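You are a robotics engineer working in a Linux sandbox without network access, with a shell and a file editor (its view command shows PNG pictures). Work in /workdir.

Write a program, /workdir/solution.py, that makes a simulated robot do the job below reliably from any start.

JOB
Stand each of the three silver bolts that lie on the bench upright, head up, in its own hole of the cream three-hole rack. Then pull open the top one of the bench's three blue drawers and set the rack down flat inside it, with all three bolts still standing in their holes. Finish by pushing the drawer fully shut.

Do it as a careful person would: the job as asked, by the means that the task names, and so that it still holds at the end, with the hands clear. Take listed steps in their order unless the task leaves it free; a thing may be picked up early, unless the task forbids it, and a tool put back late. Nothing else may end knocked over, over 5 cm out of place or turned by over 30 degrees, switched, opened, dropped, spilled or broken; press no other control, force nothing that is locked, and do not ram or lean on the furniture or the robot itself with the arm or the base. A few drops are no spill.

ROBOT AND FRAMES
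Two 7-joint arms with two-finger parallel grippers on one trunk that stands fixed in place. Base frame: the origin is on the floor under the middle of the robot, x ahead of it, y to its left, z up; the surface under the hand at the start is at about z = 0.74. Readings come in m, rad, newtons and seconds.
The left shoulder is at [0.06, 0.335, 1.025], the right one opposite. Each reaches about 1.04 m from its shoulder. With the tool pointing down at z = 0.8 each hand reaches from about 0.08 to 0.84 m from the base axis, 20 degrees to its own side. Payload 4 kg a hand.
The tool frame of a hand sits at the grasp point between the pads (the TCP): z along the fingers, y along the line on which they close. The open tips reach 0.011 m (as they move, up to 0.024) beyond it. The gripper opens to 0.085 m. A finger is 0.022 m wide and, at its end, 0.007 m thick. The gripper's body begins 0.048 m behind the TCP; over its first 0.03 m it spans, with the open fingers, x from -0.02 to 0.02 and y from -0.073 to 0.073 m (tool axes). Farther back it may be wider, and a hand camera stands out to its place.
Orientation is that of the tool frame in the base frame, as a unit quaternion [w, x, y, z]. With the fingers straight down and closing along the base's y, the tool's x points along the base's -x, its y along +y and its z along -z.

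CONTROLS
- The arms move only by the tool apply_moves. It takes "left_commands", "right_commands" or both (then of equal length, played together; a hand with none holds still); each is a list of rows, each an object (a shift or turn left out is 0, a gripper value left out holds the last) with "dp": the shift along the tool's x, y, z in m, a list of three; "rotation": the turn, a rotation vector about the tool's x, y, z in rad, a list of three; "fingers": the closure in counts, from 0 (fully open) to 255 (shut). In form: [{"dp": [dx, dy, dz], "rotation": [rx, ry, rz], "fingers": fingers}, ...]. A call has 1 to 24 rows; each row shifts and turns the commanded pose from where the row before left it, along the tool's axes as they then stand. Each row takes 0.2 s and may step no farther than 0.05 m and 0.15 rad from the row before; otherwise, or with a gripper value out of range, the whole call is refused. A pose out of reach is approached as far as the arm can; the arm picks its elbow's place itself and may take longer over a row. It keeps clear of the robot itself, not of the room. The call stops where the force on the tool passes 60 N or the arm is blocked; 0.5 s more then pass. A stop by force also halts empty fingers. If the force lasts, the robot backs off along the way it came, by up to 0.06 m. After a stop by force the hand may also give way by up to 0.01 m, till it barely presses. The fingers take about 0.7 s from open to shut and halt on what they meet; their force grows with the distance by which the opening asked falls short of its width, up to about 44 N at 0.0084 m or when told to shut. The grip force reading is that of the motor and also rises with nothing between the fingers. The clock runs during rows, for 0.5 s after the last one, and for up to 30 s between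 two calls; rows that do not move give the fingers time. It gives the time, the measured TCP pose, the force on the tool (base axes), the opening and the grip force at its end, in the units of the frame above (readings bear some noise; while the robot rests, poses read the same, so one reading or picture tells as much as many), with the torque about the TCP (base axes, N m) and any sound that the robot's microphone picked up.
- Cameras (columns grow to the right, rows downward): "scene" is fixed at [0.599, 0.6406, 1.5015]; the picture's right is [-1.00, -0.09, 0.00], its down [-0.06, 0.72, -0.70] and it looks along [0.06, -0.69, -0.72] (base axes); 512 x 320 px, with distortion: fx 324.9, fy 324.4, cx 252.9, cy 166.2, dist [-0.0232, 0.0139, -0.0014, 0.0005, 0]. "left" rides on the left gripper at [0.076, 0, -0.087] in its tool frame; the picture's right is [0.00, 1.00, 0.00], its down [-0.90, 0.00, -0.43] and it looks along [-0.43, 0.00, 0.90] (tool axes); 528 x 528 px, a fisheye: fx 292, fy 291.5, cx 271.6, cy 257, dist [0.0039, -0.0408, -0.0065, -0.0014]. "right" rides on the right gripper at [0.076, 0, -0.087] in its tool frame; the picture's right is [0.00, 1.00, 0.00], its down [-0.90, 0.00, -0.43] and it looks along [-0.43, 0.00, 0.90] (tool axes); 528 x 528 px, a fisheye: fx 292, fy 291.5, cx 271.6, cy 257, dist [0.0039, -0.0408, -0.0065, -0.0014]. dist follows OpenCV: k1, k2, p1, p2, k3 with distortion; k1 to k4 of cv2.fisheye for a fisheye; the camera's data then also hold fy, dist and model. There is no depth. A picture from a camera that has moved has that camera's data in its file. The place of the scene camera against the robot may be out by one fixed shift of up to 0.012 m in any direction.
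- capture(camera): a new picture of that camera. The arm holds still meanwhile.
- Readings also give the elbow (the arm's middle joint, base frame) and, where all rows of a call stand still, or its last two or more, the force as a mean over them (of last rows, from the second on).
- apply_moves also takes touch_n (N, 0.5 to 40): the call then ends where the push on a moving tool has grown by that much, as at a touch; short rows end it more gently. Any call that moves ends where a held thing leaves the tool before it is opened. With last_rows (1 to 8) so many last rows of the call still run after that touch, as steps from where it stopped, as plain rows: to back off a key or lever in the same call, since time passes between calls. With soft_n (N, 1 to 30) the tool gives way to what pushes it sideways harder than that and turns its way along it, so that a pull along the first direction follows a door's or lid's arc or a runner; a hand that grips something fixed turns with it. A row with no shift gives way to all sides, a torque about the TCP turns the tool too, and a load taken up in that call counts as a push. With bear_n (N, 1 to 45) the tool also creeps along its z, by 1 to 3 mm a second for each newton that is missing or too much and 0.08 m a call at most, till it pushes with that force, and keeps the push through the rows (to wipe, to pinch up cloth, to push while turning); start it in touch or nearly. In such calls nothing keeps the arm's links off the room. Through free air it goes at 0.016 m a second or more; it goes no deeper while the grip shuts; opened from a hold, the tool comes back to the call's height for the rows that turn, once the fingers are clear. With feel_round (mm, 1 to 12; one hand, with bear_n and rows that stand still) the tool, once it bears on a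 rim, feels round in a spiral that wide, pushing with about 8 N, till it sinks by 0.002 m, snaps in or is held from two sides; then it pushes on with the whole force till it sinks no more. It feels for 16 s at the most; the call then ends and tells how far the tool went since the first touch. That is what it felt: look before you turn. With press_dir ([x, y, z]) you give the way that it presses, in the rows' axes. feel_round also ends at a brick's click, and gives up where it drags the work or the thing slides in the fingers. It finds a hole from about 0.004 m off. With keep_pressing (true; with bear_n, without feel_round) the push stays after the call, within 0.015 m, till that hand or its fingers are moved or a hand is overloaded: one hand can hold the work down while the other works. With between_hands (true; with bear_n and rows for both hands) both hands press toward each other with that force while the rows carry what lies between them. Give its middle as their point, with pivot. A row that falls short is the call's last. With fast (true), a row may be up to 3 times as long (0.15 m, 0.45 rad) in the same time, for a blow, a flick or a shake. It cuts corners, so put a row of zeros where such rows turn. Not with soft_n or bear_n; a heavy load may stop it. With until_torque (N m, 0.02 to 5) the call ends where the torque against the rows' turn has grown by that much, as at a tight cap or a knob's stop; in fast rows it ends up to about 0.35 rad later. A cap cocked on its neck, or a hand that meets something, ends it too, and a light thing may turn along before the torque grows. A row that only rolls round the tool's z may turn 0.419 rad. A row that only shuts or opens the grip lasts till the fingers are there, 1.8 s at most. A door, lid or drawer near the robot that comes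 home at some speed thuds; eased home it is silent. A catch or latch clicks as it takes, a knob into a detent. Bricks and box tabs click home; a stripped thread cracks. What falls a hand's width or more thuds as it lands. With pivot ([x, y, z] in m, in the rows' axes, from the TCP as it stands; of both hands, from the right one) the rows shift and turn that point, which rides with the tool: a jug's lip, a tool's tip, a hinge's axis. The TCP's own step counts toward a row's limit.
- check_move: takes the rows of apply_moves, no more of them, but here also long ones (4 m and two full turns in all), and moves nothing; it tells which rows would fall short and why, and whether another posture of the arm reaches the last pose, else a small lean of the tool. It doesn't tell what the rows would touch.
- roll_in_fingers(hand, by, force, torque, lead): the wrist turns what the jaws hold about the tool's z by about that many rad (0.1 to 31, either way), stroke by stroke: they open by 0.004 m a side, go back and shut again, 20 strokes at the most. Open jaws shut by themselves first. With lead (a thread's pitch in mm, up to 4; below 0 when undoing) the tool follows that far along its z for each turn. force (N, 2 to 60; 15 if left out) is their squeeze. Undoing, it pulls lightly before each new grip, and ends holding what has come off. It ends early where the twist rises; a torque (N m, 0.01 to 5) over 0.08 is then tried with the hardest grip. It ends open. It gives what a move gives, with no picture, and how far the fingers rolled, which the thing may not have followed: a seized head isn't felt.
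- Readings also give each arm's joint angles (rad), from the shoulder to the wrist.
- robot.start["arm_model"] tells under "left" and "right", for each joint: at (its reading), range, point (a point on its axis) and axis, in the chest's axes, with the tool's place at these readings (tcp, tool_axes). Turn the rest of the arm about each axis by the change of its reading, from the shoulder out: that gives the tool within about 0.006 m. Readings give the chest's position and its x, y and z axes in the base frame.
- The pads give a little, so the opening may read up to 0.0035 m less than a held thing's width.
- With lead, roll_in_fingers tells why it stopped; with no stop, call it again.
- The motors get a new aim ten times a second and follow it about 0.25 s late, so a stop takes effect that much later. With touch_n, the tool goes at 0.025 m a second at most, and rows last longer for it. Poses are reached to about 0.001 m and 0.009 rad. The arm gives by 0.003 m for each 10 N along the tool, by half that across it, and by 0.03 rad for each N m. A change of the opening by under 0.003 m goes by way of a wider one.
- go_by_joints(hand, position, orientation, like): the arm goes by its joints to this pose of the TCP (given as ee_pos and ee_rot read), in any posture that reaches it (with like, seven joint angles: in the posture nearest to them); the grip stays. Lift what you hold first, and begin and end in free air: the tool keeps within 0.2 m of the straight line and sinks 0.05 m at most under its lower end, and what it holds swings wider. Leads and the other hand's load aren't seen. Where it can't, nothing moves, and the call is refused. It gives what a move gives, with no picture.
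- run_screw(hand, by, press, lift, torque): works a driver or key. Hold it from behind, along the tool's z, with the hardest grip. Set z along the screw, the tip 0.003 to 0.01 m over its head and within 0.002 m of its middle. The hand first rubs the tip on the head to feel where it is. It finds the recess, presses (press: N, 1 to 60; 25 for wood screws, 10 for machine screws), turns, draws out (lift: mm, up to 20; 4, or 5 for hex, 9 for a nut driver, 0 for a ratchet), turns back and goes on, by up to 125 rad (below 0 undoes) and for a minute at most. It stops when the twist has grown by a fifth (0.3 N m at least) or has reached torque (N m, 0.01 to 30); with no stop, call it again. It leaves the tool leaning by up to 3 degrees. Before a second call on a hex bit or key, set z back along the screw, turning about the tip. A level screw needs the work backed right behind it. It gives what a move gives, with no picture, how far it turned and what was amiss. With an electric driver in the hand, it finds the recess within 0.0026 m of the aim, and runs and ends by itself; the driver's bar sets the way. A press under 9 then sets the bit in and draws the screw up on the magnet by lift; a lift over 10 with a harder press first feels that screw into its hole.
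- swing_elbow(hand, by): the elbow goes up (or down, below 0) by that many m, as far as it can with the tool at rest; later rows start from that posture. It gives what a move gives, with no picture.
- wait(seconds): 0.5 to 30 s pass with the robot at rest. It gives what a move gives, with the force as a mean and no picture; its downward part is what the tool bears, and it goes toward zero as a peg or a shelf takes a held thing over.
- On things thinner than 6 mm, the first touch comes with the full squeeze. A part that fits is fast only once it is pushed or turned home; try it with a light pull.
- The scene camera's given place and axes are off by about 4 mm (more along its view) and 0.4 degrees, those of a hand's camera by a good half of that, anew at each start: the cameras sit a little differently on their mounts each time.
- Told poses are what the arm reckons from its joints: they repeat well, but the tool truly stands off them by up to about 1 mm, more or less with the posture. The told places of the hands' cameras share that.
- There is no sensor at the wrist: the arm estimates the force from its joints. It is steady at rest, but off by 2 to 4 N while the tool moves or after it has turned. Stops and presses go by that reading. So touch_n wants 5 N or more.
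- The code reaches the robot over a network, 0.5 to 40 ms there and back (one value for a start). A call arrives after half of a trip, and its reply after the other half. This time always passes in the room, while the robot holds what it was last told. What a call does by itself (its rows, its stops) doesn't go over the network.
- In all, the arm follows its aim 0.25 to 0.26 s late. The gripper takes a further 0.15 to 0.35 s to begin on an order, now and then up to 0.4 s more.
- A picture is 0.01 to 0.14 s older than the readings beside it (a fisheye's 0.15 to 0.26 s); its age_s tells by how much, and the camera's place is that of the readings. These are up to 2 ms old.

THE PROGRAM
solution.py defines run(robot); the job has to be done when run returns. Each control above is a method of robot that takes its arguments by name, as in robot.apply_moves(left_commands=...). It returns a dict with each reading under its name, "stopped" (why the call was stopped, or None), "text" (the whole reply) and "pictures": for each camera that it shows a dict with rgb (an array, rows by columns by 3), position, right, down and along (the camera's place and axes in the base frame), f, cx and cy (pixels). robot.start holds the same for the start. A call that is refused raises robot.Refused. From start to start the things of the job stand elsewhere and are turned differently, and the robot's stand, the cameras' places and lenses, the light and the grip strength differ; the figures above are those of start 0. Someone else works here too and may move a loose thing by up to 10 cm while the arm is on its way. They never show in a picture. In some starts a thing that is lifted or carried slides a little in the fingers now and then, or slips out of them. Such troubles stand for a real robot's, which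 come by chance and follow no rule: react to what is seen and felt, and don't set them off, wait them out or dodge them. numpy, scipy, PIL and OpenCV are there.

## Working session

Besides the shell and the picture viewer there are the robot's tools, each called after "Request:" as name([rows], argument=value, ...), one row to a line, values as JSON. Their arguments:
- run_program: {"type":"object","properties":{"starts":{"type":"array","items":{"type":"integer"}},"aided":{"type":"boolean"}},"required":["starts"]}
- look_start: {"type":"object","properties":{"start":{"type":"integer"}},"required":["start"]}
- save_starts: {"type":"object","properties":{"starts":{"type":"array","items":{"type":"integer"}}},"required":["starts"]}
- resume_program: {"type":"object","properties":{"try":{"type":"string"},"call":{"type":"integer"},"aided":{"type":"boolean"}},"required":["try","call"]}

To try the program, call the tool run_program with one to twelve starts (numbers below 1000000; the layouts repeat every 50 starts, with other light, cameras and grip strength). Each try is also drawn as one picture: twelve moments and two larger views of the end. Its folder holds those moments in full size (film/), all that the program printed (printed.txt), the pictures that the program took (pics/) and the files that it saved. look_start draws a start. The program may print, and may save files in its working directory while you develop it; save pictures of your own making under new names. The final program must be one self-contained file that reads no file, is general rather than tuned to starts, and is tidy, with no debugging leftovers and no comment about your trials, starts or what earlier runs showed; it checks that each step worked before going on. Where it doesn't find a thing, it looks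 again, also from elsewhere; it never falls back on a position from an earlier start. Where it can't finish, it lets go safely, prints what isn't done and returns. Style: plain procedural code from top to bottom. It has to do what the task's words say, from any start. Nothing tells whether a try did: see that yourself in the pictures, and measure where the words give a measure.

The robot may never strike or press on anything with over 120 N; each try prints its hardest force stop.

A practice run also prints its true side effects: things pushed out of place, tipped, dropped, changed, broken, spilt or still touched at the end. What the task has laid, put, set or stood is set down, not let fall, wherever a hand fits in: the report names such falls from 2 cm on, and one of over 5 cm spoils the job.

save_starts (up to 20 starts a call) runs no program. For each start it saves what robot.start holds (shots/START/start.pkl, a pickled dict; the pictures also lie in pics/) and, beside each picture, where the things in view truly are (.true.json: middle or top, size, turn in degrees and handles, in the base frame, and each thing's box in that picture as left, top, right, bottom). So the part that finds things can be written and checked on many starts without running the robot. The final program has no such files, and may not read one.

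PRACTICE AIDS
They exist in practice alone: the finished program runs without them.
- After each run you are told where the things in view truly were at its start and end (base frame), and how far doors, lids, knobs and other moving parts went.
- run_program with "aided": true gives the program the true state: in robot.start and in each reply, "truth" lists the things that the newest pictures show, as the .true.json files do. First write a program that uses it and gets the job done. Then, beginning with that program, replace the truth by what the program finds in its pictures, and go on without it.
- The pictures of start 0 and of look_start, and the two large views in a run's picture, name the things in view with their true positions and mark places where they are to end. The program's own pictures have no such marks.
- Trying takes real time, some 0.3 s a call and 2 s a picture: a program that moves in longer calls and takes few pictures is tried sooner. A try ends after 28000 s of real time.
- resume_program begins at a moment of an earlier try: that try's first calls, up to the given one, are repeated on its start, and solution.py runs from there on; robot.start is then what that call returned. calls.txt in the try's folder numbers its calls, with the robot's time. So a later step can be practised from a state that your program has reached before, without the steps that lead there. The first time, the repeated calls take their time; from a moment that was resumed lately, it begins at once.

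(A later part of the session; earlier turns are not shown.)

```bash
cd /workdir && sed -n 1,420p solution.py
```

```text
"""Stand three bolts in the rack, put the rack in the top drawer and shut the drawer.

A hand's pose is the vector (x, y, z, heading, pitch, lean). With pitch and lean at zero the
fingers point down and the hand's camera faces the heading; pitch swings the fingers toward the
heading and lean swings them sideways. A thing's place is the vector (x, y, z, yaw); that of a
lying bolt has the slope of its axis as a fifth entry.
"""
import itertools
from types import SimpleNamespace

import cv2
import numpy as np
from scipy.optimize import least_squares
from scipy.spatial.transform import Rotation

HANDS = ("left", "right")
UP = np.array([0.0, 0.0, 1.0])

# The arm and the hand.
UPPER_ARM, FOREARM, HAND_LENGTH, WIDE_OPEN = 0.4208, 0.3143, 0.3095, 0.0853
EASY_REACH, LIFT_REACH, STEADY_REACH = 0.7, 0.77, 0.82

# The bench, measured from the middle of the shut top drawer's handle: x into the bench, y along it.
BENCH_Z, BENCH_EDGE, BENCH_END, INLAND, BENCH_STRIP, FREE_AIR = 0.74, 0.03, 0.64, 0.14, 0.305, 0.94
FRONT_X, FRONT_BACK, FRONT_HALF, FRONT_TOP = 0.038, 0.058, 0.2465, 0.699
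HANDLE_Z, HANDLE_HALF, HANDLE_WIDTH = 0.645, 0.08, 0.012
DRAWER_FLOOR, DRAWER_HALF, DRAWER_WALL, LEAST_PULL, FULL_PULL = 0.567, 0.222, 0.675, 0.19, 0.26

# The rack, from the middle of its foot with x along its length, and a bolt, with x toward its head.
PLATE = np.array([0.125, 0.045, 0.008])
HOLES_X, HOLE_RADIUS, BOSS_RADIUS, BOSS_WIDTH, BOSS_TOP = (-0.085, 0.0, 0.085), 0.0075, 0.019, 0.04, 0.04
BOLT_HALF, BOLT_NECK, SHANK_WIDTH, HEAD_WIDTH = 0.0285, 0.0215, 0.010, 0.017

# How far the fingers open to come at or leave a thing, and from how high above it the hand comes down.
RACK_OPENING, HANDLE_OPENING, RELEASE_OPENING = 0.054, 0.032, 0.04
RACK_RISE, BOLT_RISE = 0.075, 0.06

# Straight pieces of the outline of one half of the open gripper, in mm in the tool frame.
GRIPPER_OUTLINE = (
    ((6.0, 42.6, 11.3), (-6.5, 42.6, 11.3)), ((-11.0, 42.8, 7.5), (-11.0, 42.7, -21.4)),
    ((11.0, 43.8, 8.0), (11.0, 47.7, 8.2)), ((14.0, 31.1, -46.7), (14.0, 22.2, -57.1)),
    ((7.0, 61.2, -30.7), (7.0, 66.7, -32.7)), ((13.5, 71.7, -45.7), (13.5, 69.3, -64.1)),
    ((11.0, 9.5, -48.7), (11.0, 14.5, -48.7)), ((11.0, 1.5, -50.3), (11.0, 7.2, -48.8)))


# ---------------------------------------------------------------- geometry

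def unit(v):
    return v / np.linalg.norm(v, axis=-1, keepdims=True)


def wrap(angle, period=2 * np.pi):
    return (angle + period / 2) % period - period / 2


def bearing(v):
    return np.arctan2(v[1], v[0])


def turn(rotvec):
    return cv2.Rodrigues(np.asarray(rotvec, float))[0]


def turn_between(first, second):
    """The rotation vector, in the first frame's axes, that takes it to the second."""
    return Rotation.from_matrix(first.T @ second).as_rotvec()


def to_base(place, points):
    return np.asarray(points, float) @ turn(UP * place[3]).T + place[:3]


def to_local(place, points):
    return (np.asarray(points, float) - place[:3]) @ turn(UP * place[3])


def axes_of(pose):
    return turn(UP * pose[3]) @ turn([0, -pose[4], 0]) @ turn([np.pi + pose[5], 0, 0])


def pose_of(point, axes):
    return np.r_[point, bearing(axes[:, 0]), np.arcsin(np.clip(axes[2, 0], -1, 1)),
                 np.arctan2(-axes[2, 1], -axes[2, 2])]


def shifted(pose, by):
    return np.r_[pose[:3] + by, pose[3:]]


def backed(pose, distance):
    return shifted(pose, -distance * axes_of(pose)[:, 2])


def grid(xs, ys, z):
    """Points of a level plane, indexed [x, y]."""
    return np.stack(np.broadcast_arrays(np.asarray(xs)[:, None], np.asarray(ys)[None, :], z), -1)


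def span(half, step):
    return np.arange(-round(half / step), round(half / step) + 1) * step


def ring(radius, count=16):
    angles = np.arange(count) * 2 * np.pi / count
    return radius * np.c_[np.cos(angles), np.sin(angles), np.zeros(count)]


# ---------------------------------------------------------------- the hand's shape

def tip_reach(opening):
    """How far the finger tips reach beyond the TCP; they swing on an arc."""
    return np.sqrt(0.057 ** 2 - (opening / 2 - 0.0065) ** 2) - 0.033


def hand_balls(opening):
    """Balls (x, y, z, radius) in the tool frame that fill the fingers, the hand and the wrist."""
    half, tip = opening / 2, tip_reach(opening)
    balls = [(0, 0, z, 0.042) for z in (-0.13, -0.165)] + [(0, 0, z, 0.048) for z in (-0.21, -0.26, -0.31)]
    balls += [(0.082, 0, -0.102, 0.022), (0.055, 0, -0.12, 0.012)]
    for side in (-1, 1):
        for x in (-1, 1):
            balls += [(0.008 * x, side * (half + 0.0035), tip - 0.0035, 0.0035),
                      (0.005 * x, side * (half + 0.007), tip - 0.013, 0.007),
                      (0.005 * x, side * (half + 0.007), tip - 0.028, 0.007),
                      (0.009 * x, side * (half + 0.008), tip - 0.046, 0.008),
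                      (0.007 * x, side * (half + 0.026), tip - 0.05, 0.009)]
        balls += [(0, side * (half / 2 + 0.038), -0.05, 0.014), (0, side * 0.057, -0.078, 0.016),
                  (0, side * 0.016, -0.068, 0.021), (-0.04, side * 0.008, -0.1, 0.018),
                  (-0.04, side * 0.008, -0.112, 0.018), (0.058, side * 0.03, -0.156, 0.02)]
    return np.array(balls)


def balls_at(pose, balls):
    """Balls that ride with the tool, in the base frame."""
    return np.c_[balls[:, :3] @ axes_of(pose).T + pose[:3], balls[:, 3]]


# ---------------------------------------------------------------- pictures

def project(view, points):
    """The pixels (column, row) at which a view shows points of the base frame."""
    x, y, z = np.moveaxis((np.asarray(points) - view.eye) @ view.axes, -1, 0)
    k = view.dist
    if view.fisheye:
        radius = np.hypot(x, y) + 1e-12
        angle = np.arctan2(radius, z)
        square = np.minimum(angle, 1.2) ** 2
        scale = angle * (1 + square * (k[0] + square * (k[1] + square * (k[2] + square * k[3])))) / radius
        u, v = x * scale, y * scale
    else:
        x, y = (np.where(z > 0.01, c / np.maximum(z, 0.01), 9) for c in (x, y))
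        square = x * x + y * y
        scale = 1 + np.polyval([k[4], k[1], k[0], 0], np.minimum(square, 2))
        u = x * scale + 2 * k[2] * x * y + k[3] * (square + 2 * x * x)
        v = y * scale + 2 * k[3] * x * y + k[2] * (square + 2 * y * y)
    return np.stack([u, v], -1) * view.focal + view.centre


def seen_at(view, points, height):
    """Where a view's lines of sight through points cross a level plane."""
    rays = points - view.eye
    return view.eye + rays * (height - view.eye[2]) / rays[..., 2:]


def pixels(image, uv):
    """An image's values at a table of pixel positions; zero outside it."""
    return cv2.remap(np.asarray(image, np.float32), np.clip(uv, -9, 9999).astype(np.float32), None, cv2.INTER_LINEAR)


def sample(view, image, points):
    return pixels(image, project(view, points))


def mounted(view, mount):
    """A hand's view with its camera at a mount: a place and a rotation vector in the tool frame."""
    axes = axes_of(view.pose)
    return SimpleNamespace(**{**vars(view), "eye": view.pose[:3] + axes @ mount[:3], "axes": axes @ turn(mount[3:])})


def hide(view, balls):
    """The view's mask of clear pixels without those that some balls in the base frame cover."""
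    clear = view.clear.copy()
    sizes = view.focal[0] * balls[:, 3] / np.linalg.norm(balls[:, :3] - view.eye, axis=1)
    for (u, v), size in zip(project(view, balls[:, :3]), sizes):
        cv2.circle(clear, (int(u), int(v)), int(size), 0, -1)
    return clear


def make_view(w, camera, picture):
    """A picture with its camera's data and a mask of the pixels that show the room."""
    view = SimpleNamespace(
        camera=camera, rgb=picture["rgb"].astype(np.float32), eye=np.array(picture["position"]),
        axes=np.array([picture["right"], picture["down"], picture["along"]]).T,
        focal=np.array([picture["f"], picture.get("fy", picture["f"])]),
        centre=np.array([picture["cx"], picture["cy"]]),
        dist=np.array(picture.get("dist", np.zeros(5))), fisheye=picture.get("model") == "fisheye")
    rows, columns = np.indices(view.rgb.shape[:2])
    view.clear = np.ones(rows.shape, np.float32)
    if camera in HANDS:
        view.pose = hand_pose(w, camera)
        axes = axes_of(view.pose)
        told = np.r_[(view.eye - view.pose[:3]) @ axes, turn_between(axes, view.axes)]
        view = mounted(view, w.mount.setdefault(camera, told))
        view.clear[np.hypot(columns - view.centre[0], rows - view.centre[1]) > view.focal[0]] = 0
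        balls = hand_balls(w.now[camera + "_opening"]) + (0, 0, 0, 0.004)
        view.clear = hide(view, balls_at(view.pose, balls[balls[:, 2] > -0.09]))
    return view


def ramp(value, low, high):
    return np.clip((value - low) / (high - low), 0, 1)


def creaminess(view):
    r, g, b = np.moveaxis(cv2.GaussianBlur(view.rgb, (0, 0), 0.8) + 1, -1, 0)
    tinted, glaring = ramp((np.minimum(r, g) - b) / r, 0.015, 0.06), ramp(np.minimum(r, g), 246, 254)
    return ramp(r, 100, 135) * np.maximum(tinted, glaring) * ramp(b / r, 0.45, 0.58) * ramp(r / g, 0.86, 0.93)


def yellowness(rgb):
    return 1 - 2 * (rgb[..., 2] + 20) / (rgb[..., 0] + rgb[..., 1] + 40)


def blueness(view):
    r, g, b = np.moveaxis(cv2.GaussianBlur(view.rgb, (0, 0), 0.8) + 4, -1, 0)
    return ramp((b - r) / (b + r), 0.08, 0.18) * ramp((b - g) / (b + g), 0.02, 0.08)


def mean_under(image, shape, clear=None, least=0.6):
    """For every cell of a map, the mean of its clear cells under a shape laid on that cell."""
    kernel = (shape / shape.sum()).astype(np.float32)
    if clear is None:
        return cv2.filter2D(image, -1, kernel, borderType=cv2.BORDER_CONSTANT)
    return mean_under(image * clear, shape) / np.maximum(mean_under(clear, shape), least)


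def turned_patch(half, step, yaw):
    """The coordinates of a square patch of map cells, along and across a yaw."""
    local = to_local(np.r_[0, 0, 0, yaw], grid(span(half, step), span(half, step), 0))
    return local[..., 0], local[..., 1]


def peak(score):
    return np.unravel_index(score.argmax(), score.shape)


def along(segments, count):
    """Points spread over line segments, and the direction of the segment at each."""
    segments = np.asarray(segments, float)
    points = np.linspace(segments[:, 0], segments[:, 1], count, axis=1)
    return points.reshape(-1, 3), np.repeat(unit(segments[:, 1] - segments[:, 0]), count, axis=0)


def fit_edges(view, image, model, start, spread, reaches, contrast, play=0.0):
    """Adjust a model's parameters until its edges lie on those of the image.

    model(parameters, step) gives the pixels of the edge points, each moved by step along its edge.
    A grey image must be brighter to the left of an edge; in a colour image any change counts.
    play is by how many pixels the model may be out in size.
    Returns the parameters and which of the points ended on an edge.
    """
    values = np.array(start, float)
    for reach in reaches:
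        uv = model(values, 0)
        tangent = unit(model(values, 1e-4) - uv)
        normal = tangent[:, ::-1] * [-1, 1]
        offsets = span(reach + 1, 0.25)
        lines = uv[:, None] + offsets[:, None] * normal[:, None]
        profile = np.mean([pixels(image, lines + k * tangent[:, None]) for k in (-1, 0, 1)], axis=0)
        drop = profile[:, :-8] - profile[:, 8:]
        if drop.ndim == 3:
            drop = np.linalg.norm(drop, axis=-1)
        else:
            drop *= pixels(view.clear, lines[:, 4:-4])
        best = drop.argmax(axis=1)
        good = (drop.max(axis=1) > contrast) & (best > 0) & (best < drop.shape[1] - 1)
        found = uv + offsets[best + 4, None] * normal
        fit = least_squares(
            lambda x: np.r_[((model(x, 0) - found) * normal).sum(axis=1) * good, 0.3 * (x - start) / spread],
            values, loss="cauchy", f_scale=reach / 5 + play, x_scale=spread)
        values = fit.x
    return values, good & (np.abs(fit.fun[:len(good)]) < 1.3 + play / 2)


def calibrate(w, view):
    """Find how a hand's camera sits on its mount from the outline of that hand's open gripper."""
    half = np.array(GRIPPER_OUTLINE) / 1000
    points, tangents = along(np.concatenate([half, half * [1, -1, 1]]), 7)
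    axes = axes_of(view.pose)
    points, tangents = points @ axes.T + view.pose[:3], tangents @ axes.T
    image = cv2.GaussianBlur(view.rgb, (0, 0), 0.7)
    edges = np.sqrt(sum((cv2.Sobel(image, -1, k, 1 - k) ** 2).sum(axis=-1) for k in (0, 1))) / 8
    edges = cv2.GaussianBlur(edges / (cv2.GaussianBlur(edges, (0, 0), 4) + 2), (0, 0), 1)
    shifts = list(itertools.product(span(0.007, 0.0007), span(0.007, 0.0007), span(0.012, 0.001))) @ view.axes.T
    shift = shifts[sample(view, edges, points - shifts[:, None]).mean(axis=1).argmax()]
    mount, on_edge = fit_edges(
        view, image, lambda x, step: project(mounted(view, x), points + step * tangents),
        shifted(w.mount[view.camera], shift @ axes), np.full(6, 0.004), (3, 2), 8)
    if on_edge.mean() > w.mount_quality[view.camera]:
        w.mount[view.camera], w.mount_quality[view.camera] = mount, on_edge.mean()


# ---------------------------------------------------------------- finding the rack and the drawer

def hole_tops(rack):
    return to_base(rack, [(x, 0, BOSS_TOP) for x in HOLES_X])


def rack_edges(view, rack, holes):
    """The rack's edges that a view can show, in the rack's frame: points, directions and kinds.

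    The kinds are 0 and 2 for the plate's long sides, and 1 for its ends and the rims of the given holes.
    """
    eye = to_local(rack, view.eye)
    corners = np.array([(-1, -1, 0), (1, -1, 0), (1, 1, 0), (-1, 1, 0), (-1, -1, 0)]) * (PLATE - 0.0004)
    parts = []
    for side in range(4):
        points, tangents = along([corners[side:side + 2]], 14 if side % 2 else 30)
        facing = (eye - points[0]) @ np.cross(tangents[0], UP) > 0
        points[:, 2] = 0.0006 if facing else PLATE[2] - 0.0004
        sight = points + (eye - points) * np.linspace(0, BOSS_TOP / max(eye[2], 0.05), 12)[:, None, None]
        gaps = [np.hypot(sight[..., 0] - x, sight[..., 1]).min(axis=0) for x in HOLES_X]
        shown = np.min(gaps, axis=0) > BOSS_RADIUS + 0.002
        shown[[0, -1]] = False
        parts.append((points[shown], tangents[shown], np.full(shown.sum(), 1 if side % 2 else side)))
    for hole in holes:
        parts.append((ring(HOLE_RADIUS) + (HOLES_X[hole], 0, BOSS_TOP), np.cross(ring(1), UP), np.full(16, 1)))
    points, tangents, kinds = (np.concatenate(part) for part in zip(*parts))
    shown = sample(view, view.clear, to_base(rack, points)[None])[0] > 0.9
    return points[shown], tangents[shown], kinds[shown]


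def fit_rack(view, guess, holes=()):
    """The rack's exact place near a guess and the share of its outline found there, or None."""
    rgb, on_bench = cv2.GaussianBlur(view.rgb, (0, 0), 0.7), guess[2] > FRONT_TOP
    image = rgb[..., 0] - 0.6 * rgb[..., 2] if on_bench else 250 * yellowness(rgb)
    wide = np.clip(0.012 * view.focal[0] / np.linalg.norm(guess[:3] - view.eye), 4, 16)
    place = guess
    for reaches, rims in (((wide, wide / 2), ()), ((3, 2), holes if on_bench else ())):
        points, tangents, kinds = rack_edges(view, place, rims)
        if np.bincount(kinds, minlength=3).min() < 4:
            return None
        place, on_edge = fit_edges(
            view, image, lambda x, step: project(view, to_base(x, points + step * tangents)),
            place, np.array([0.05, 0.05, 1e-5, 0.3]), reaches, 12, 1.0)
        place[2] = guess[2]
    share = min(on_edge[kinds != 1].mean(), on_edge[kinds == 1].mean())
    return (place, share) if share > 0.55 and np.bincount(kinds, on_edge).min() > 3 else None


def spot_rack(views, around, half):
    """The likeliest rough places of the rack within a square about a point, best first."""
    step = 0.01 if half > 0.4 else 0.005
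    points = grid(around[0] + span(half, step), around[1] + span(half, step), around[2] + 0.012)
    maps = []
    for view in views:
        yellow = yellowness(view.rgb)
        cream = creaminess(view) if around[2] > FRONT_TOP else ramp(yellow - np.median(yellow), 0.03, 0.13)
        maps.append((sample(view, cream, points), sample(view, view.clear, points)))
    yaws = np.arange(36) * np.pi / 36
    scores = []
    for yaw in yaws:
        x, y = np.abs(turned_patch(0.17, step, yaw))
        out = np.maximum(x - PLATE[0], y - PLATE[1])
        scores.append(sum(np.maximum(mean_under(cream, out < 0, clear)
                                     - mean_under(cream, (out > 0) & (out < 0.025), clear, 0.3), 0)
                          for cream, clear in maps))
    scores, places = np.array(scores), []
    while len(places) < 4 and scores.max() > 0.3:
        k, i, j = peak(scores)
        places.append(np.r_[points[i, j, :2], around[2], yaws[k]])
        scores[:, np.linalg.norm(points - points[i, j], axis=-1) < 0.06] = 0
    return places


def find_rack(views, around, half, holes=()):
    """The rack's place by the view that shows it best, or None."""
    fits = [(fit[1] + 0.2 * view.fisheye - 0.05 * rank, fit[0])
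            for rank, guess in enumerate(spot_rack(views, around, half))
            for view in views if (fit := fit_rack(view, guess, holes))]
    return max(fits, key=lambda fit: fit[0])[1] if fits else None


def spot_drawer(views, rack):
    """The rough place of the top drawer's handle, from an upright blue face below the rack, or None."""
    step = 0.0125
    floor = grid(rack[0] + span(0.85, step), rack[1] + span(0.85, step), 0)
    maps = []
    for view in views:
        blue = blueness(view) * view.clear
        over, *under = (sample(view, blue, floor + UP * (FRONT_TOP - d)) for d in (-0.04, 0.02, 0.1, 0.2, 0.3, 0.4))
        maps.append((np.mean(under, axis=0) * (0.4 + 0.6 * under[0]) * (1 - over), np.mean(under, axis=0)))
    best, place = 0.4, None
    for yaw in bearing(rack) + span(2.0, 0.05):
        axes = turn(UP * yaw)
        x, y = np.abs(turned_patch(0.31, step, yaw))
        line, total = ramp(x, step, 0), 0
        for view, (face, blue) in zip(views, maps):
            score = (mean_under(face, line * (y < FRONT_HALF))
                     - 0.5 * mean_under(blue, line * (y > FRONT_HALF) * (y < 0.3)))
            total = total + np.maximum(score, 0) * ramp((floor - view.eye) @ axes[:, 0], 0.02, 0.15)
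        behind, beside, _ = np.moveaxis((rack[:3] - floor) @ axes, -1, 0)
        total = total * ((behind > 0) & (behind < 0.4) & (np.abs(beside) < 0.55) & (floor @ axes[:, 0] > 0.25))
        if total.max() > best:
            best, place = total.max(), np.r_[floor[peak(total)] - FRONT_X * axes[:, 0], yaw]
    return place


def fit_drawer(view, guess):
    """The exact place of the top handle near a guess, from its bar and the outline of the drawer's front, or None."""
    r, g, b = np.moveaxis(cv2.GaussianBlur(view.rgb, (0, 0), 1.0) + 10, -1, 0)
    bar = np.array([(0, -0.8 * HANDLE_HALF, HANDLE_Z), (0, 0.8 * HANDLE_HALF, HANDLE_Z)])
    over = unit(np.cross((0, 1, 0), to_local(guess, view.eye) - bar.mean(axis=0))) * HANDLE_WIDTH / 2
    corners = [(FRONT_X, side * FRONT_HALF, FRONT_TOP - drop)
               for side, drop in ((-1, 0.28), (-1, 0), (1, 0), (1, 0.28))]
    points, tangents = along([bar[::-1] + over, bar - over, *zip(corners, corners[1:])], 16)
    place, on_edge = fit_edges(
        view, 100 * (2 * b - r - g) / (2 * b + r + g),
        lambda x, step: project(view, to_base(x, points + step * tangents)),
        guess, np.array([0.1, 0.1, 1e-5, 0.3]), (28, 14, 6, 3), 2)
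```

```bash
cd /workdir && sed -n 420,850p solution.py
```

```text
        guess, np.array([0.1, 0.1, 1e-5, 0.3]), (28, 14, 6, 3), 2)
    on_edge = on_edge.reshape(5, -1)
    return place * (1, 1, 0, 1) if on_edge[:2].mean() > 0.3 and on_edge[2:].mean() > 0.4 else None


# ---------------------------------------------------------------- finding the bolts

def covered_by(view, solids):
    """A mask of the pixels that convex solids, each given by points on it, cover."""
    mask = np.zeros(view.clear.shape, np.uint8)
    for points in solids:
        cv2.fillConvexPoly(mask, cv2.convexHull(np.round(project(view, points)).astype(np.int32)), 1)
    return mask > 0


def rack_mask(view, rack, margin):
    """The pixels that show the rack, made larger by a margin."""
    xs, ys = np.linspace(-1, 1, 11) * (PLATE[0] + margin), np.array([-1, 1]) * (PLATE[1] + margin)
    solids = [list(itertools.product(xs[k:k + 2], ys, (0, PLATE[2]))) for k in range(10)]
    solids += [np.vstack([ring(BOSS_RADIUS + margin) + (x, 0, z) for z in (0, BOSS_TOP)]) for x in HOLES_X]
    return covered_by(view, [to_base(rack, points) for points in solids])


def steel_map(w, view, points, step):
    """How much each point of a grid looks like steel: brighter than the bench, or less yellow than the rack.

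    Also gives how far each point can be trusted: not if it is hidden, and half if the floor is behind it.
    """
    rgb = sample(view, cv2.GaussianBlur(view.rgb, (0, 0), 0.7), points)
    clear, inner, outer = (sample(view, mask, points) > 0.5 for mask in (
        view.clear, rack_mask(view, w.rack, -0.0015), rack_mask(view, w.rack, 0.0025)))
    x, y, _ = np.moveaxis(to_local(w.bench, seen_at(view, points, BENCH_Z)), -1, 0)
    on_bench = clear & (x > BENCH_EDGE + 0.003 + 0.01 * np.abs(y)) & (y < BENCH_END)
    ground = on_bench & ~outer
    if not ground.any():
        return np.zeros(clear.shape, np.float32), clear / 2
    red = np.where(ground, rgb[..., 0], np.median(rgb[ground, 0])).astype(np.uint8)
    steel = ramp((rgb[..., 0] + 10) / (cv2.medianBlur(red, 2 * round(0.02 / step) + 1) + 10.0), 1.06, 1.45)
    if (inner & clear).sum() > 100:
        plate = np.median(rgb[inner & clear], axis=0)
        glare = np.minimum(rgb[..., 0], plate[0]) > 250
        plain = ramp(yellowness(rgb) / max(yellowness(plate), 0.05), 0.55, 0.3) * ~glare
        steel = np.where(inner, plain, np.where(outer, steel * plain, steel))
    return (steel * on_bench).astype(np.float32), clear / 2 + on_bench / 2


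def lying(w, point, yaw):
    """The place, with the slope of its axis, in which a bolt comes to rest on the bench or the rack's plate."""
    xs = np.linspace(-BOLT_HALF, BOLT_NECK, 11)
    on_rack = to_local(w.rack, to_base(np.r_[point[:3], yaw], np.outer(xs, (1, 0, 0))))
    zs = BENCH_Z + PLATE[2] * (np.abs(on_rack[:, :2]) < PLATE[:2] - 0.001).all(axis=1) + SHANK_WIDTH / 2
    zs[-1] += (HEAD_WIDTH - SHANK_WIDTH) / 2
    lines = [np.polyfit(xs[[i, j]], zs[[i, j]], 1) for i in range(7) for j in range(7, 11)]
    slope, height = max(lines, key=lambda line: np.polyval(line, xs[6:8].mean()))
    return np.r_[point[:2], height, yaw, slope]


def spot_bolts(w, view, around, half):
    """Rough places, either way round, of streaks of steel that are as long and as wide as a bolt."""
    step = 0.0015
    points = grid(around[0] + span(half, step), around[1] + span(half, step), BENCH_Z + 0.008)
    steel, _ = steel_map(w, view, points, step)
    yaws, scores = np.arange(18) * np.pi / 18, []
    for yaw in yaws:
        x, y = turned_patch(0.048, step, yaw)
        inside = [(np.abs(x - middle) < 0.008) & (np.abs(y) < 0.003) for middle in (-0.017, 0, 0.017)]
        sides = [(np.abs(x) < 0.018) & (np.abs(y - side) < 0.0025) for side in (-0.011, 0.011)]
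        ends = [(np.abs(x - end) < 0.003) & (np.abs(y) < 0.005) for end in (-0.038, 0.038)]
        inside, sides, ends = ([mean_under(steel, shape) for shape in shapes] for shapes in (inside, sides, ends))
        scores.append(np.min(inside, axis=0) - 0.7 * sum(sides) - 0.4 * sum(ends))
    scores, places = np.array(scores) * ((depth(w, points) > BENCH_EDGE) & (depth(w, points) < 0.45)), []
    while len(places) < 8 and scores.max() > 0.25:
        k, i, j = peak(scores)
        places.append(np.r_[points[i, j], yaws[k]])
        x, y, _ = np.abs(np.moveaxis(to_local(places[-1], points), -1, 0))
        scores[:, (x < 0.035) & (y < 0.009)] = 0
    return places


def fit_bolt(w, view, guess):
    """The exact place of a bolt near a guess, and how well its shape matches there (1 at best)."""
    step, shine = 0.0008, 0.002
    patch = grid(span(0.055, step), span(0.035, step), shine)
    patch[..., 2] += guess[4] * patch[..., 0]
    steel, trust = steel_map(w, view, to_base(guess, patch), step)
    near = (np.abs(patch[..., 0]) < 0.041) & (np.abs(patch[..., 1]) < 0.014)
    steel, trust, patch = cv2.GaussianBlur(steel, (0, 0), 1)[near], trust[near], patch[near]
    eye = to_local(guess, view.eye)

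    def shape(values):
        *shift, yaw, shank_half, head_half, head_aside, strength = values
        x, y, _ = to_local(np.r_[shift, 0, yaw], patch).T
        shank = np.max([-BOLT_HALF - x, x - BOLT_NECK - 0.003, np.abs(y) - shank_half], axis=0)
        x = x + 2 * shine * eye[0] / eye[2]
        head = np.max([BOLT_NECK - x, x - BOLT_HALF, np.abs(y - head_aside) - head_half], axis=0)
        return strength * ramp(np.minimum(shank, head), 0.0015, -0.0015)

    high = np.array([0.012, 0.008, 0.35, 0.0062, 0.012, 0.004, 1.1])
    low = np.r_[-high[:3], 0.0025, 0.0068, -0.004, 0.4]
    fit = least_squares(lambda values: (shape(values) - steel) * trust, (low + high) / 2, bounds=(low, high),
                        x_scale=high - low, max_nfev=20)
    match = 1 - (fit.fun ** 2).sum() / (shape(fit.x) ** 2).sum() - 2 * (trust == 0).mean()
    return lying(w, to_base(guess, (*fit.x[:2], 0)), guess[3] + fit.x[2]), match


def find_bolts(w, view, around, half, least):
    """The lying bolts in a square about a point whose shape matches at least so well, as (match, place), best first."""
    found = []
    for spot in spot_bolts(w, view, around, half):
        point = seen_at(view, spot[:3], lying(w, spot, spot[3])[2])
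        bolt, match = max((fit_bolt(w, view, lying(w, point, spot[3] + flip)) for flip in (0, np.pi)),
                          key=lambda fit: fit[1])
        colour = sample(view, view.rgb, to_base(bolt, grid(span(0.02, 0.002), [0], 0.002))).mean(axis=(0, 1))
        if match > least and yellowness(colour) < 0.3 and depth(w, bolt[:3]) > BENCH_EDGE:
            found.append((match, bolt))
    return sorted(found, key=lambda entry: -entry[0])


def standing_bolts(view, rack):
    """For each hole, whether a steel head stands over it and spoils its round outline; None if out of sight."""
    rgb, filled = cv2.GaussianBlur(view.rgb, (0, 0), 0.8), []
    plate = np.median(rgb[rack_mask(view, rack, -0.002) & (view.clear > 0)], axis=0)
    plain = ramp(yellowness(rgb) / max(yellowness(plate), 0.05), 0.75, 0.45)
    patch = grid(span(0.02, 0.001), span(0.02, 0.001), 0)
    radius = np.linalg.norm(patch, axis=-1)
    empty, rim, boss = ramp(radius, HOLE_RADIUS - 0.002, HOLE_RADIUS + 0.002), radius < 0.0115, radius < 0.0165
    for top in hole_tops(rack):
        head = top + UP * (PLATE[2] + 2 * BOLT_HALF - BOSS_TOP)
        clear = min(sample(view, view.clear, patch + point)[boss].mean() for point in (top, head))
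        if clear < 0.9 or unit(view.eye - top)[2] < 0.7:
            filled.append(None)
            continue
        steel = mean_under(sample(view, plain, patch + head), radius < 0.007)[radius < 0.009].max()
        roundness = max(np.corrcoef(sample(view, rgb[..., 2], patch + top + shift)[part], empty[part])[0, 1]
                        for shift in patch[radius < 0.0016] for part in (rim, boss))
        filled.append(bool(steel > 0.5 and not roundness > 0.925))
    return filled


# ---------------------------------------------------------------- room for the hand and the arm

def inward(w):
    """The level direction into the bench."""
    return turn(UP * w.bench[3])[:, 0]


def depth(w, points):
    """How far points lie behind the shut top drawer's handle."""
    return to_local(w.bench, points)[..., 0]


def block(place, xs, ys, zs, rounding=0.0):
    """An upright box (middle, yaw, half sizes, rounding) from its bounds in a thing's frame."""
    bounds = np.array([xs, ys, zs], float)
    return np.r_[to_base(place, bounds.mean(axis=1)), place[3], np.ptp(bounds, axis=1) / 2, rounding]


def rack_blocks(w):
    plate = block(w.rack, (-PLATE[0], PLATE[0]), (-PLATE[1], PLATE[1]), (0, PLATE[2]), 0.002)
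    bosses = [block(w.rack, (x, x), (0, 0), (0, BOSS_TOP), BOSS_RADIUS + 0.002) for x in HOLES_X]
    bolts = [block(w.rack, (x, x), (0, 0), (0, PLATE[2] + 2 * BOLT_HALF + 0.003), 0.018)
             for x, filled in zip(HOLES_X, w.filled) if filled]
    return [plate] + bosses + bolts


def obstacles(w, without=None, leeway=0.08):
    """Boxes round all that the hands must keep off, without the thing that they are to take.

    The back of the bench counts as full of things, but for some leeway behind that thing.
    """
    if w.bench is None:
        return np.array([block(np.zeros(4), (-2, 2), (-2, 2), (0, BENCH_Z + 0.1))])
    strip = BENCH_STRIP
    if without is not None:
        strip = max(strip, depth(w, without[:3]) + leeway)
    whole, wide = (-1.6, 1.6), (-FRONT_HALF, FRONT_HALF)
    drawer = np.r_[to_base(w.bench, (-w.pulled, 0, 0)), w.bench[3]]
    boxes = [block(w.bench, (BENCH_EDGE, 1), whole, (FRONT_TOP, BENCH_Z), 0.004),
             block(w.bench, (strip, 1), whole, (BENCH_Z, BENCH_Z + 0.042)),
             block(w.bench, (BENCH_STRIP + 0.16, 1), whole, (BENCH_Z, BENCH_Z + 0.12)),
             block(w.bench, (FRONT_X, 1), whole, (0, FRONT_TOP)),
             block(w.bench, (-0.01, 1), wide, (0, DRAWER_FLOOR - 0.05)),
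             block(drawer, (FRONT_X, FRONT_BACK), wide, (DRAWER_FLOOR, FRONT_TOP + 0.004), 0.004),
             block(drawer, (FRONT_X, 1), wide, (DRAWER_FLOOR - 0.02, DRAWER_FLOOR)),
             block(drawer, (0, 0), (-HANDLE_HALF, HANDLE_HALF), (HANDLE_Z - 0.005, HANDLE_Z + 0.005), 0.005)]
    boxes += [block(drawer, (FRONT_BACK, 1), (y, y), (DRAWER_FLOOR, DRAWER_WALL + 0.004), 0.006)
              for y in (-DRAWER_HALF, DRAWER_HALF)]
    boxes += [block(bolt, (-BOLT_NECK, BOLT_NECK), (0, 0), (-0.005, 0.01), 0.011)
              for bolt in w.bolts if bolt is not without]
    return np.array(boxes + ([] if w.rack is without else rack_blocks(w)))


def gap_to(boxes, balls):
    """The least distance between any ball and any box."""
    dx, dy, dz = np.moveaxis(balls[:, None, :3] - boxes[:, :3], -1, 0)
    cos, sin = np.cos(boxes[:, 3]), np.sin(boxes[:, 3])
    x, y, z = (np.maximum(np.abs(d) - boxes[:, 4 + k], 0)
               for k, d in enumerate((dx * cos + dy * sin, dy * cos - dx * sin, dz)))
    return (np.hypot(np.maximum(np.hypot(x, y) - boxes[:, 7], 0), z) - balls[:, 3:]).min()


def clearance(boxes, balls, poses):
    """The least distance from the boxes of balls that ride with the tool through some poses."""
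    return gap_to(boxes, np.vstack([balls_at(pose, balls) for pose in poses]))


def arm_at(w, hand, angles):
    """The TCP, the tool's axes, and a point on and the direction of each joint's axis."""
    model = w.arm[hand]
    axes, origin, points, directions = np.eye(3), w.chest, np.empty((7, 3)), np.empty((7, 3))
    for k in range(7):
        points[k], directions[k] = axes @ model["point"][k] + origin, axes @ model["axis"][k]
        axes = axes @ turn(model["axis"][k] * (angles[k] - model["at"][k]))
        origin = points[k] - axes @ model["point"][k]
    return axes @ model["tcp"] + origin, axes @ model["tool_axes"].T, points, directions


def shoulder(w, hand):
    return w.chest + w.arm[hand]["point"][0] * (1, 1, 0)


def outward(w, hand, point):
    return bearing(point[:3] - shoulder(w, hand))


def stretch(w, hand, point):
    """The level distance of a point from a shoulder."""
    return np.linalg.norm(point[:2] - shoulder(w, hand)[:2])


def leverage(w, hand, pose):
    """How far out the weight of a hand and its load bears on the shoulder."""
    return stretch(w, hand, backed(pose, HAND_LENGTH / 2))


def hands_by_distance(w, point):
    return sorted(HANDS, key=lambda hand: stretch(w, hand, point))


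def to_wrist(w, hand, pose):
    return backed(pose, HAND_LENGTH)[:3] - shoulder(w, hand)


def in_reach(w, hand, *poses):
    return all(0.29 < np.linalg.norm(to_wrist(w, hand, pose)) < UPPER_ARM + FOREARM - 0.01 for pose in poses)


def eased(w, hand, pose):
    """The pose moved level, toward or away from the shoulder, until the arm is neither stretched nor folded."""
    wrist = to_wrist(w, hand, pose)
    level = np.linalg.norm(wrist[:2])
    wanted = np.clip(level, 0.36, np.sqrt(max(EASY_REACH ** 2 - wrist[2] ** 2, 0.16)))
    return shifted(pose, wrist * (1, 1, 0) * (wanted / level - 1))


def path_through(poses, step=0.045):
    """The poses with as many others between them as it takes for each step to fit into one row."""
    path = [poses[0]]
    for pose in poses[1:]:
        start = path[-1]
        change = np.r_[pose[:3] - start[:3], wrap(pose[3:] - start[3:])]
        swing = np.hypot(abs(change[3]) + abs(change[5]), change[4])
        count = int(np.ceil(max(np.linalg.norm(change[:3]) / step, swing / 0.14)))
        path += [start + change * (k + 1) / count for k in range(count)]
    return path


def slack_along(w, hand, angles, poses, needed):
    """How far (in rad) the arm stays from its limits if it follows poses by the least joint motion."""
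    limits, room = w.arm[hand]["range"], obstacles(w)
    trunk = np.array([block(np.zeros(4), (-0.09, 0.16), (-0.46, 0.46), (0.675, 0.74)),
                      block(np.zeros(4), (-0.06, -0.06), (0, 0), (0, 2), 0.035)]
                     + [block(np.r_[shoulder(w, h), 0], (0, 0), (0, 0), (-0.3, 0.05), 0.05) for h in HANDS])
    angles, slack = np.array(angles, float), np.inf
    for pose in path_through(poses):
        wanted = axes_of(pose)
        for _ in range(8):
            tcp, axes, points, directions = arm_at(w, hand, angles)
            error = np.r_[pose[:3] - tcp, np.cross(axes.T, wanted.T).sum(axis=0) / 2]
            if np.abs(error).max() < 0.001:
                break
            jacobian = np.c_[np.cross(directions, tcp - points), directions]
            angles += jacobian @ np.linalg.solve(jacobian.T @ jacobian + 1e-4 * np.eye(6), error)
        else:
            return -1
        links = np.c_[[points[3], (points[3] + points[4]) / 2, points[4], points[5], points[6], tcp], np.full(6, 0.05)]
        slack = min(slack, (angles - limits[:, 0]).min(), (limits[:, 1] - angles).min(),
                    10 * gap_to(trunk, links) - 0.3, 10 * gap_to(room, links[:3]) - 0.1)
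        if slack < needed:
            break
    return slack


def postures(w, hand, pose):
    """Joint angles that give a pose, with the elbow at several places in the upper half of its circle."""
    mirror = np.diag([1, 1 if hand == "left" else -1, 1])
    wrist, tool = mirror @ to_wrist(w, hand, pose), mirror @ axes_of(pose) @ mirror @ turn(UP * np.pi)
    length, ahead = np.linalg.norm(wrist), unit(wrist)
    raised = np.arccos(min((UPPER_ARM ** 2 + length ** 2 - FOREARM ** 2) / (2 * UPPER_ARM * length), 0.9999))
    for swivel in (0.01, -0.4, 0.4, -0.8, 0.8, -1.15):
        upper = turn(ahead * swivel) @ turn(unit(np.cross(ahead, UP)) * raised) @ ahead
        arm = np.r_[bearing(upper), np.arccos(upper[2])]
        axes = Rotation.from_euler("ZY", arm).as_matrix()
        lower = axes.T @ unit(wrist - UPPER_ARM * upper)
        elbow = np.r_[bearing(lower), np.arccos(lower[2])]
        axes = axes @ Rotation.from_euler("ZY", elbow).as_matrix()
        joints = Rotation.from_matrix(axes.T @ tool).as_euler("ZYZ")
        for last in (joints, wrap(joints * (1, -1, 1) + (np.pi, 0, np.pi))):
            if abs(last[0]) < 2.2:
                yield np.r_[arm * (-1, 1), elbow, last]


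def overhead(w, hand, pose):
    """A pose in free air above the given one."""
    return eased(w, hand, shifted(pose, UP * max(FREE_AIR - pose[2], 0)))


def fresh_start(w, hand, poses):
    """The best posture overhead from which the arm can come down and follow the poses, or None."""
    if not in_reach(w, hand, *poses):
        return None
    top, best, choice = overhead(w, hand, poses[0]), 0.18, None
    for angles in postures(w, hand, top):
        slack = slack_along(w, hand, angles, [top, *poses], best)
        if slack > best:
            best, choice = slack + 0.05, angles
        if best > 0.45:
            break
    return choice


def routes(w, hand, start, goal, balls, boxes, inland=False):
    """Ways from one pose to another, each as low as it can be while it keeps the balls off the boxes.

    Inland ways bend away from the bench's edge.
    """
    change = np.r_[goal[:3] - start[:3], wrap(goal[3:] - start[3:])]
    ends = clearance(boxes, balls, [start, goal])
    swings = [change[3]] + [change[3] - np.sign(change[3]) * 2 * np.pi] * int(abs(change[3]) > 1)
    timings = [[(0.5, 0.5, 0.5)] if np.abs(change).max() > 0.15 else []]
    if np.abs(change[4:]).max() > 0.3:
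        timings += [[(0.25, 0.5, 0), (0.5, 1, 0)], [(0.5, 0, 1), (0.75, 0.5, 1)]]
    for swing, timing in itertools.product(swings, timings):
        between = [start + np.r_[change[:3], swing, change[4:]] * np.repeat(shares, (3, 1, 2)) for shares in timing]
        if inland:
            between = [shifted(pose, inward(w) * max(INLAND - depth(w, pose[:3]), 0)) for pose in between]
        for height in np.arange(min(start[2], goal[2]), max(start[2], goal[2], FREE_AIR) + 0.02, 0.02):
            way = [shifted(pose, UP * max(height - pose[2], 0)) for pose in (start, *between, goal)]
            way[1:-1] = [eased(w, hand, pose) for pose in way[1:-1]]
            if inland and any(depth(w, pose[:3]) < BENCH_EDGE + 0.03 for pose in way[1:-1]):
                break
            if clearance(boxes, balls, path_through(way, 0.015)) > min(0.02, ends - 0.002 + 0.1 * len(between)):
                if clearance(boxes, balls, path_through([start, *way, goal], 0.015)) > min(ends - 0.002, 0.005):
                    yield way + [goal]
                break


# ---------------------------------------------------------------- moving

def hand_pose(w, hand):
    return pose_of(w.now[hand + "_ee_pos"], Rotation.from_quat(np.roll(w.now[hand + "_ee_rot"], -1)).as_matrix())


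def is_at(w, hand, pose, tolerance=0.006):
    now = hand_pose(w, hand)
    return (np.linalg.norm(now[:3] - pose[:3]) < tolerance
            and np.linalg.norm(turn_between(axes_of(now), axes_of(pose))) < 0.05)


def move(w, hand, poses, step=0.045, **guard):
    """Move the hand straight through some poses. Tells whether it arrived without being stopped."""
    path = path_through([hand_pose(w, hand), *poses], step)
    rows = [{"dp": (axes_of(a).T @ (b[:3] - a[:3])).tolist(),
             "rotation": turn_between(axes_of(a), axes_of(b)).tolist()} for a, b in zip(path, path[1:])]
    for first in range(0, len(rows), 24):
        w.now.update(w.robot.apply_moves(**{hand + "_commands": rows[first:first + 24]}, **guard))
        last = path[min(first + 24, len(rows))]
        if not (w.now["stopped"] or is_at(w, hand, last, 0.004)):
            w.now.update(w.robot.wait(seconds=0.8))
        if w.now["stopped"] or not is_at(w, hand, last, 0.008):
            return False
    return True


def move_exactly(w, hand, pose):
    for _ in range(3):
        if not is_at(w, hand, pose, 0.0008) and not move(w, hand, [pose], 0.025):
            return False
    return True


def set_fingers(w, hand, opening):
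    if abs(w.now[hand + "_opening"] - opening) > 0.002:
        counts = int(np.clip(round(255 * (1 - opening / WIDE_OPEN)), 0, 255))
        w.now.update(w.robot.apply_moves(**{hand + "_commands": [{"fingers": counts}]}))


def holds(w, hand, width):
    return -0.004 < w.now[hand + "_opening"] - width < 0.003


def best_route(w, hand, poses, balls, boxes, needed, inland=False):
    """The way to the first pose that leaves the arm most slack for the others, or None."""
    start, angles = hand_pose(w, hand), w.now[hand + "_joint angles"]
    needed, choice = min(needed, slack_along(w, hand, angles, [start], 0) - 0.03), None
    for way in routes(w, hand, start, poses[0], balls, boxes, inland):
        slack = slack_along(w, hand, angles, [start, *way, *poses[1:]], needed)
        if slack > max(needed, 0):
            needed, choice = slack + 0.1, way
        if needed > 0.35:
            break
    return choice


def change_posture(w, hand, poses):
    """Reach the first pose by way of free air, in a fresh posture that suits the others."""
    angles = fresh_start(w, hand, poses)
    if angles is None:
        return False
    now, top = hand_pose(w, hand), overhead(w, hand, poses[0])
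    move(w, hand, [shifted(now, UP * np.clip(FREE_AIR - 0.08 - now[2], 0, 1)), overhead(w, hand, now)])
    if w.now["stopped"]:
        return False
    easy = rest_pose(w, hand, 0.0)
    for stations in ([(top, angles)], [(easy, next(postures(w, hand, easy))), (top, angles)]):
        try:
            for pose, like in stations:
                w.now.update(w.robot.go_by_joints(
                    hand=hand, position=pose[:3].tolist(), like=like.tolist(),
                    orientation=np.roll(Rotation.from_matrix(axes_of(pose)).as_quat(), 1).tolist()))
        except w.robot.Refused:
```

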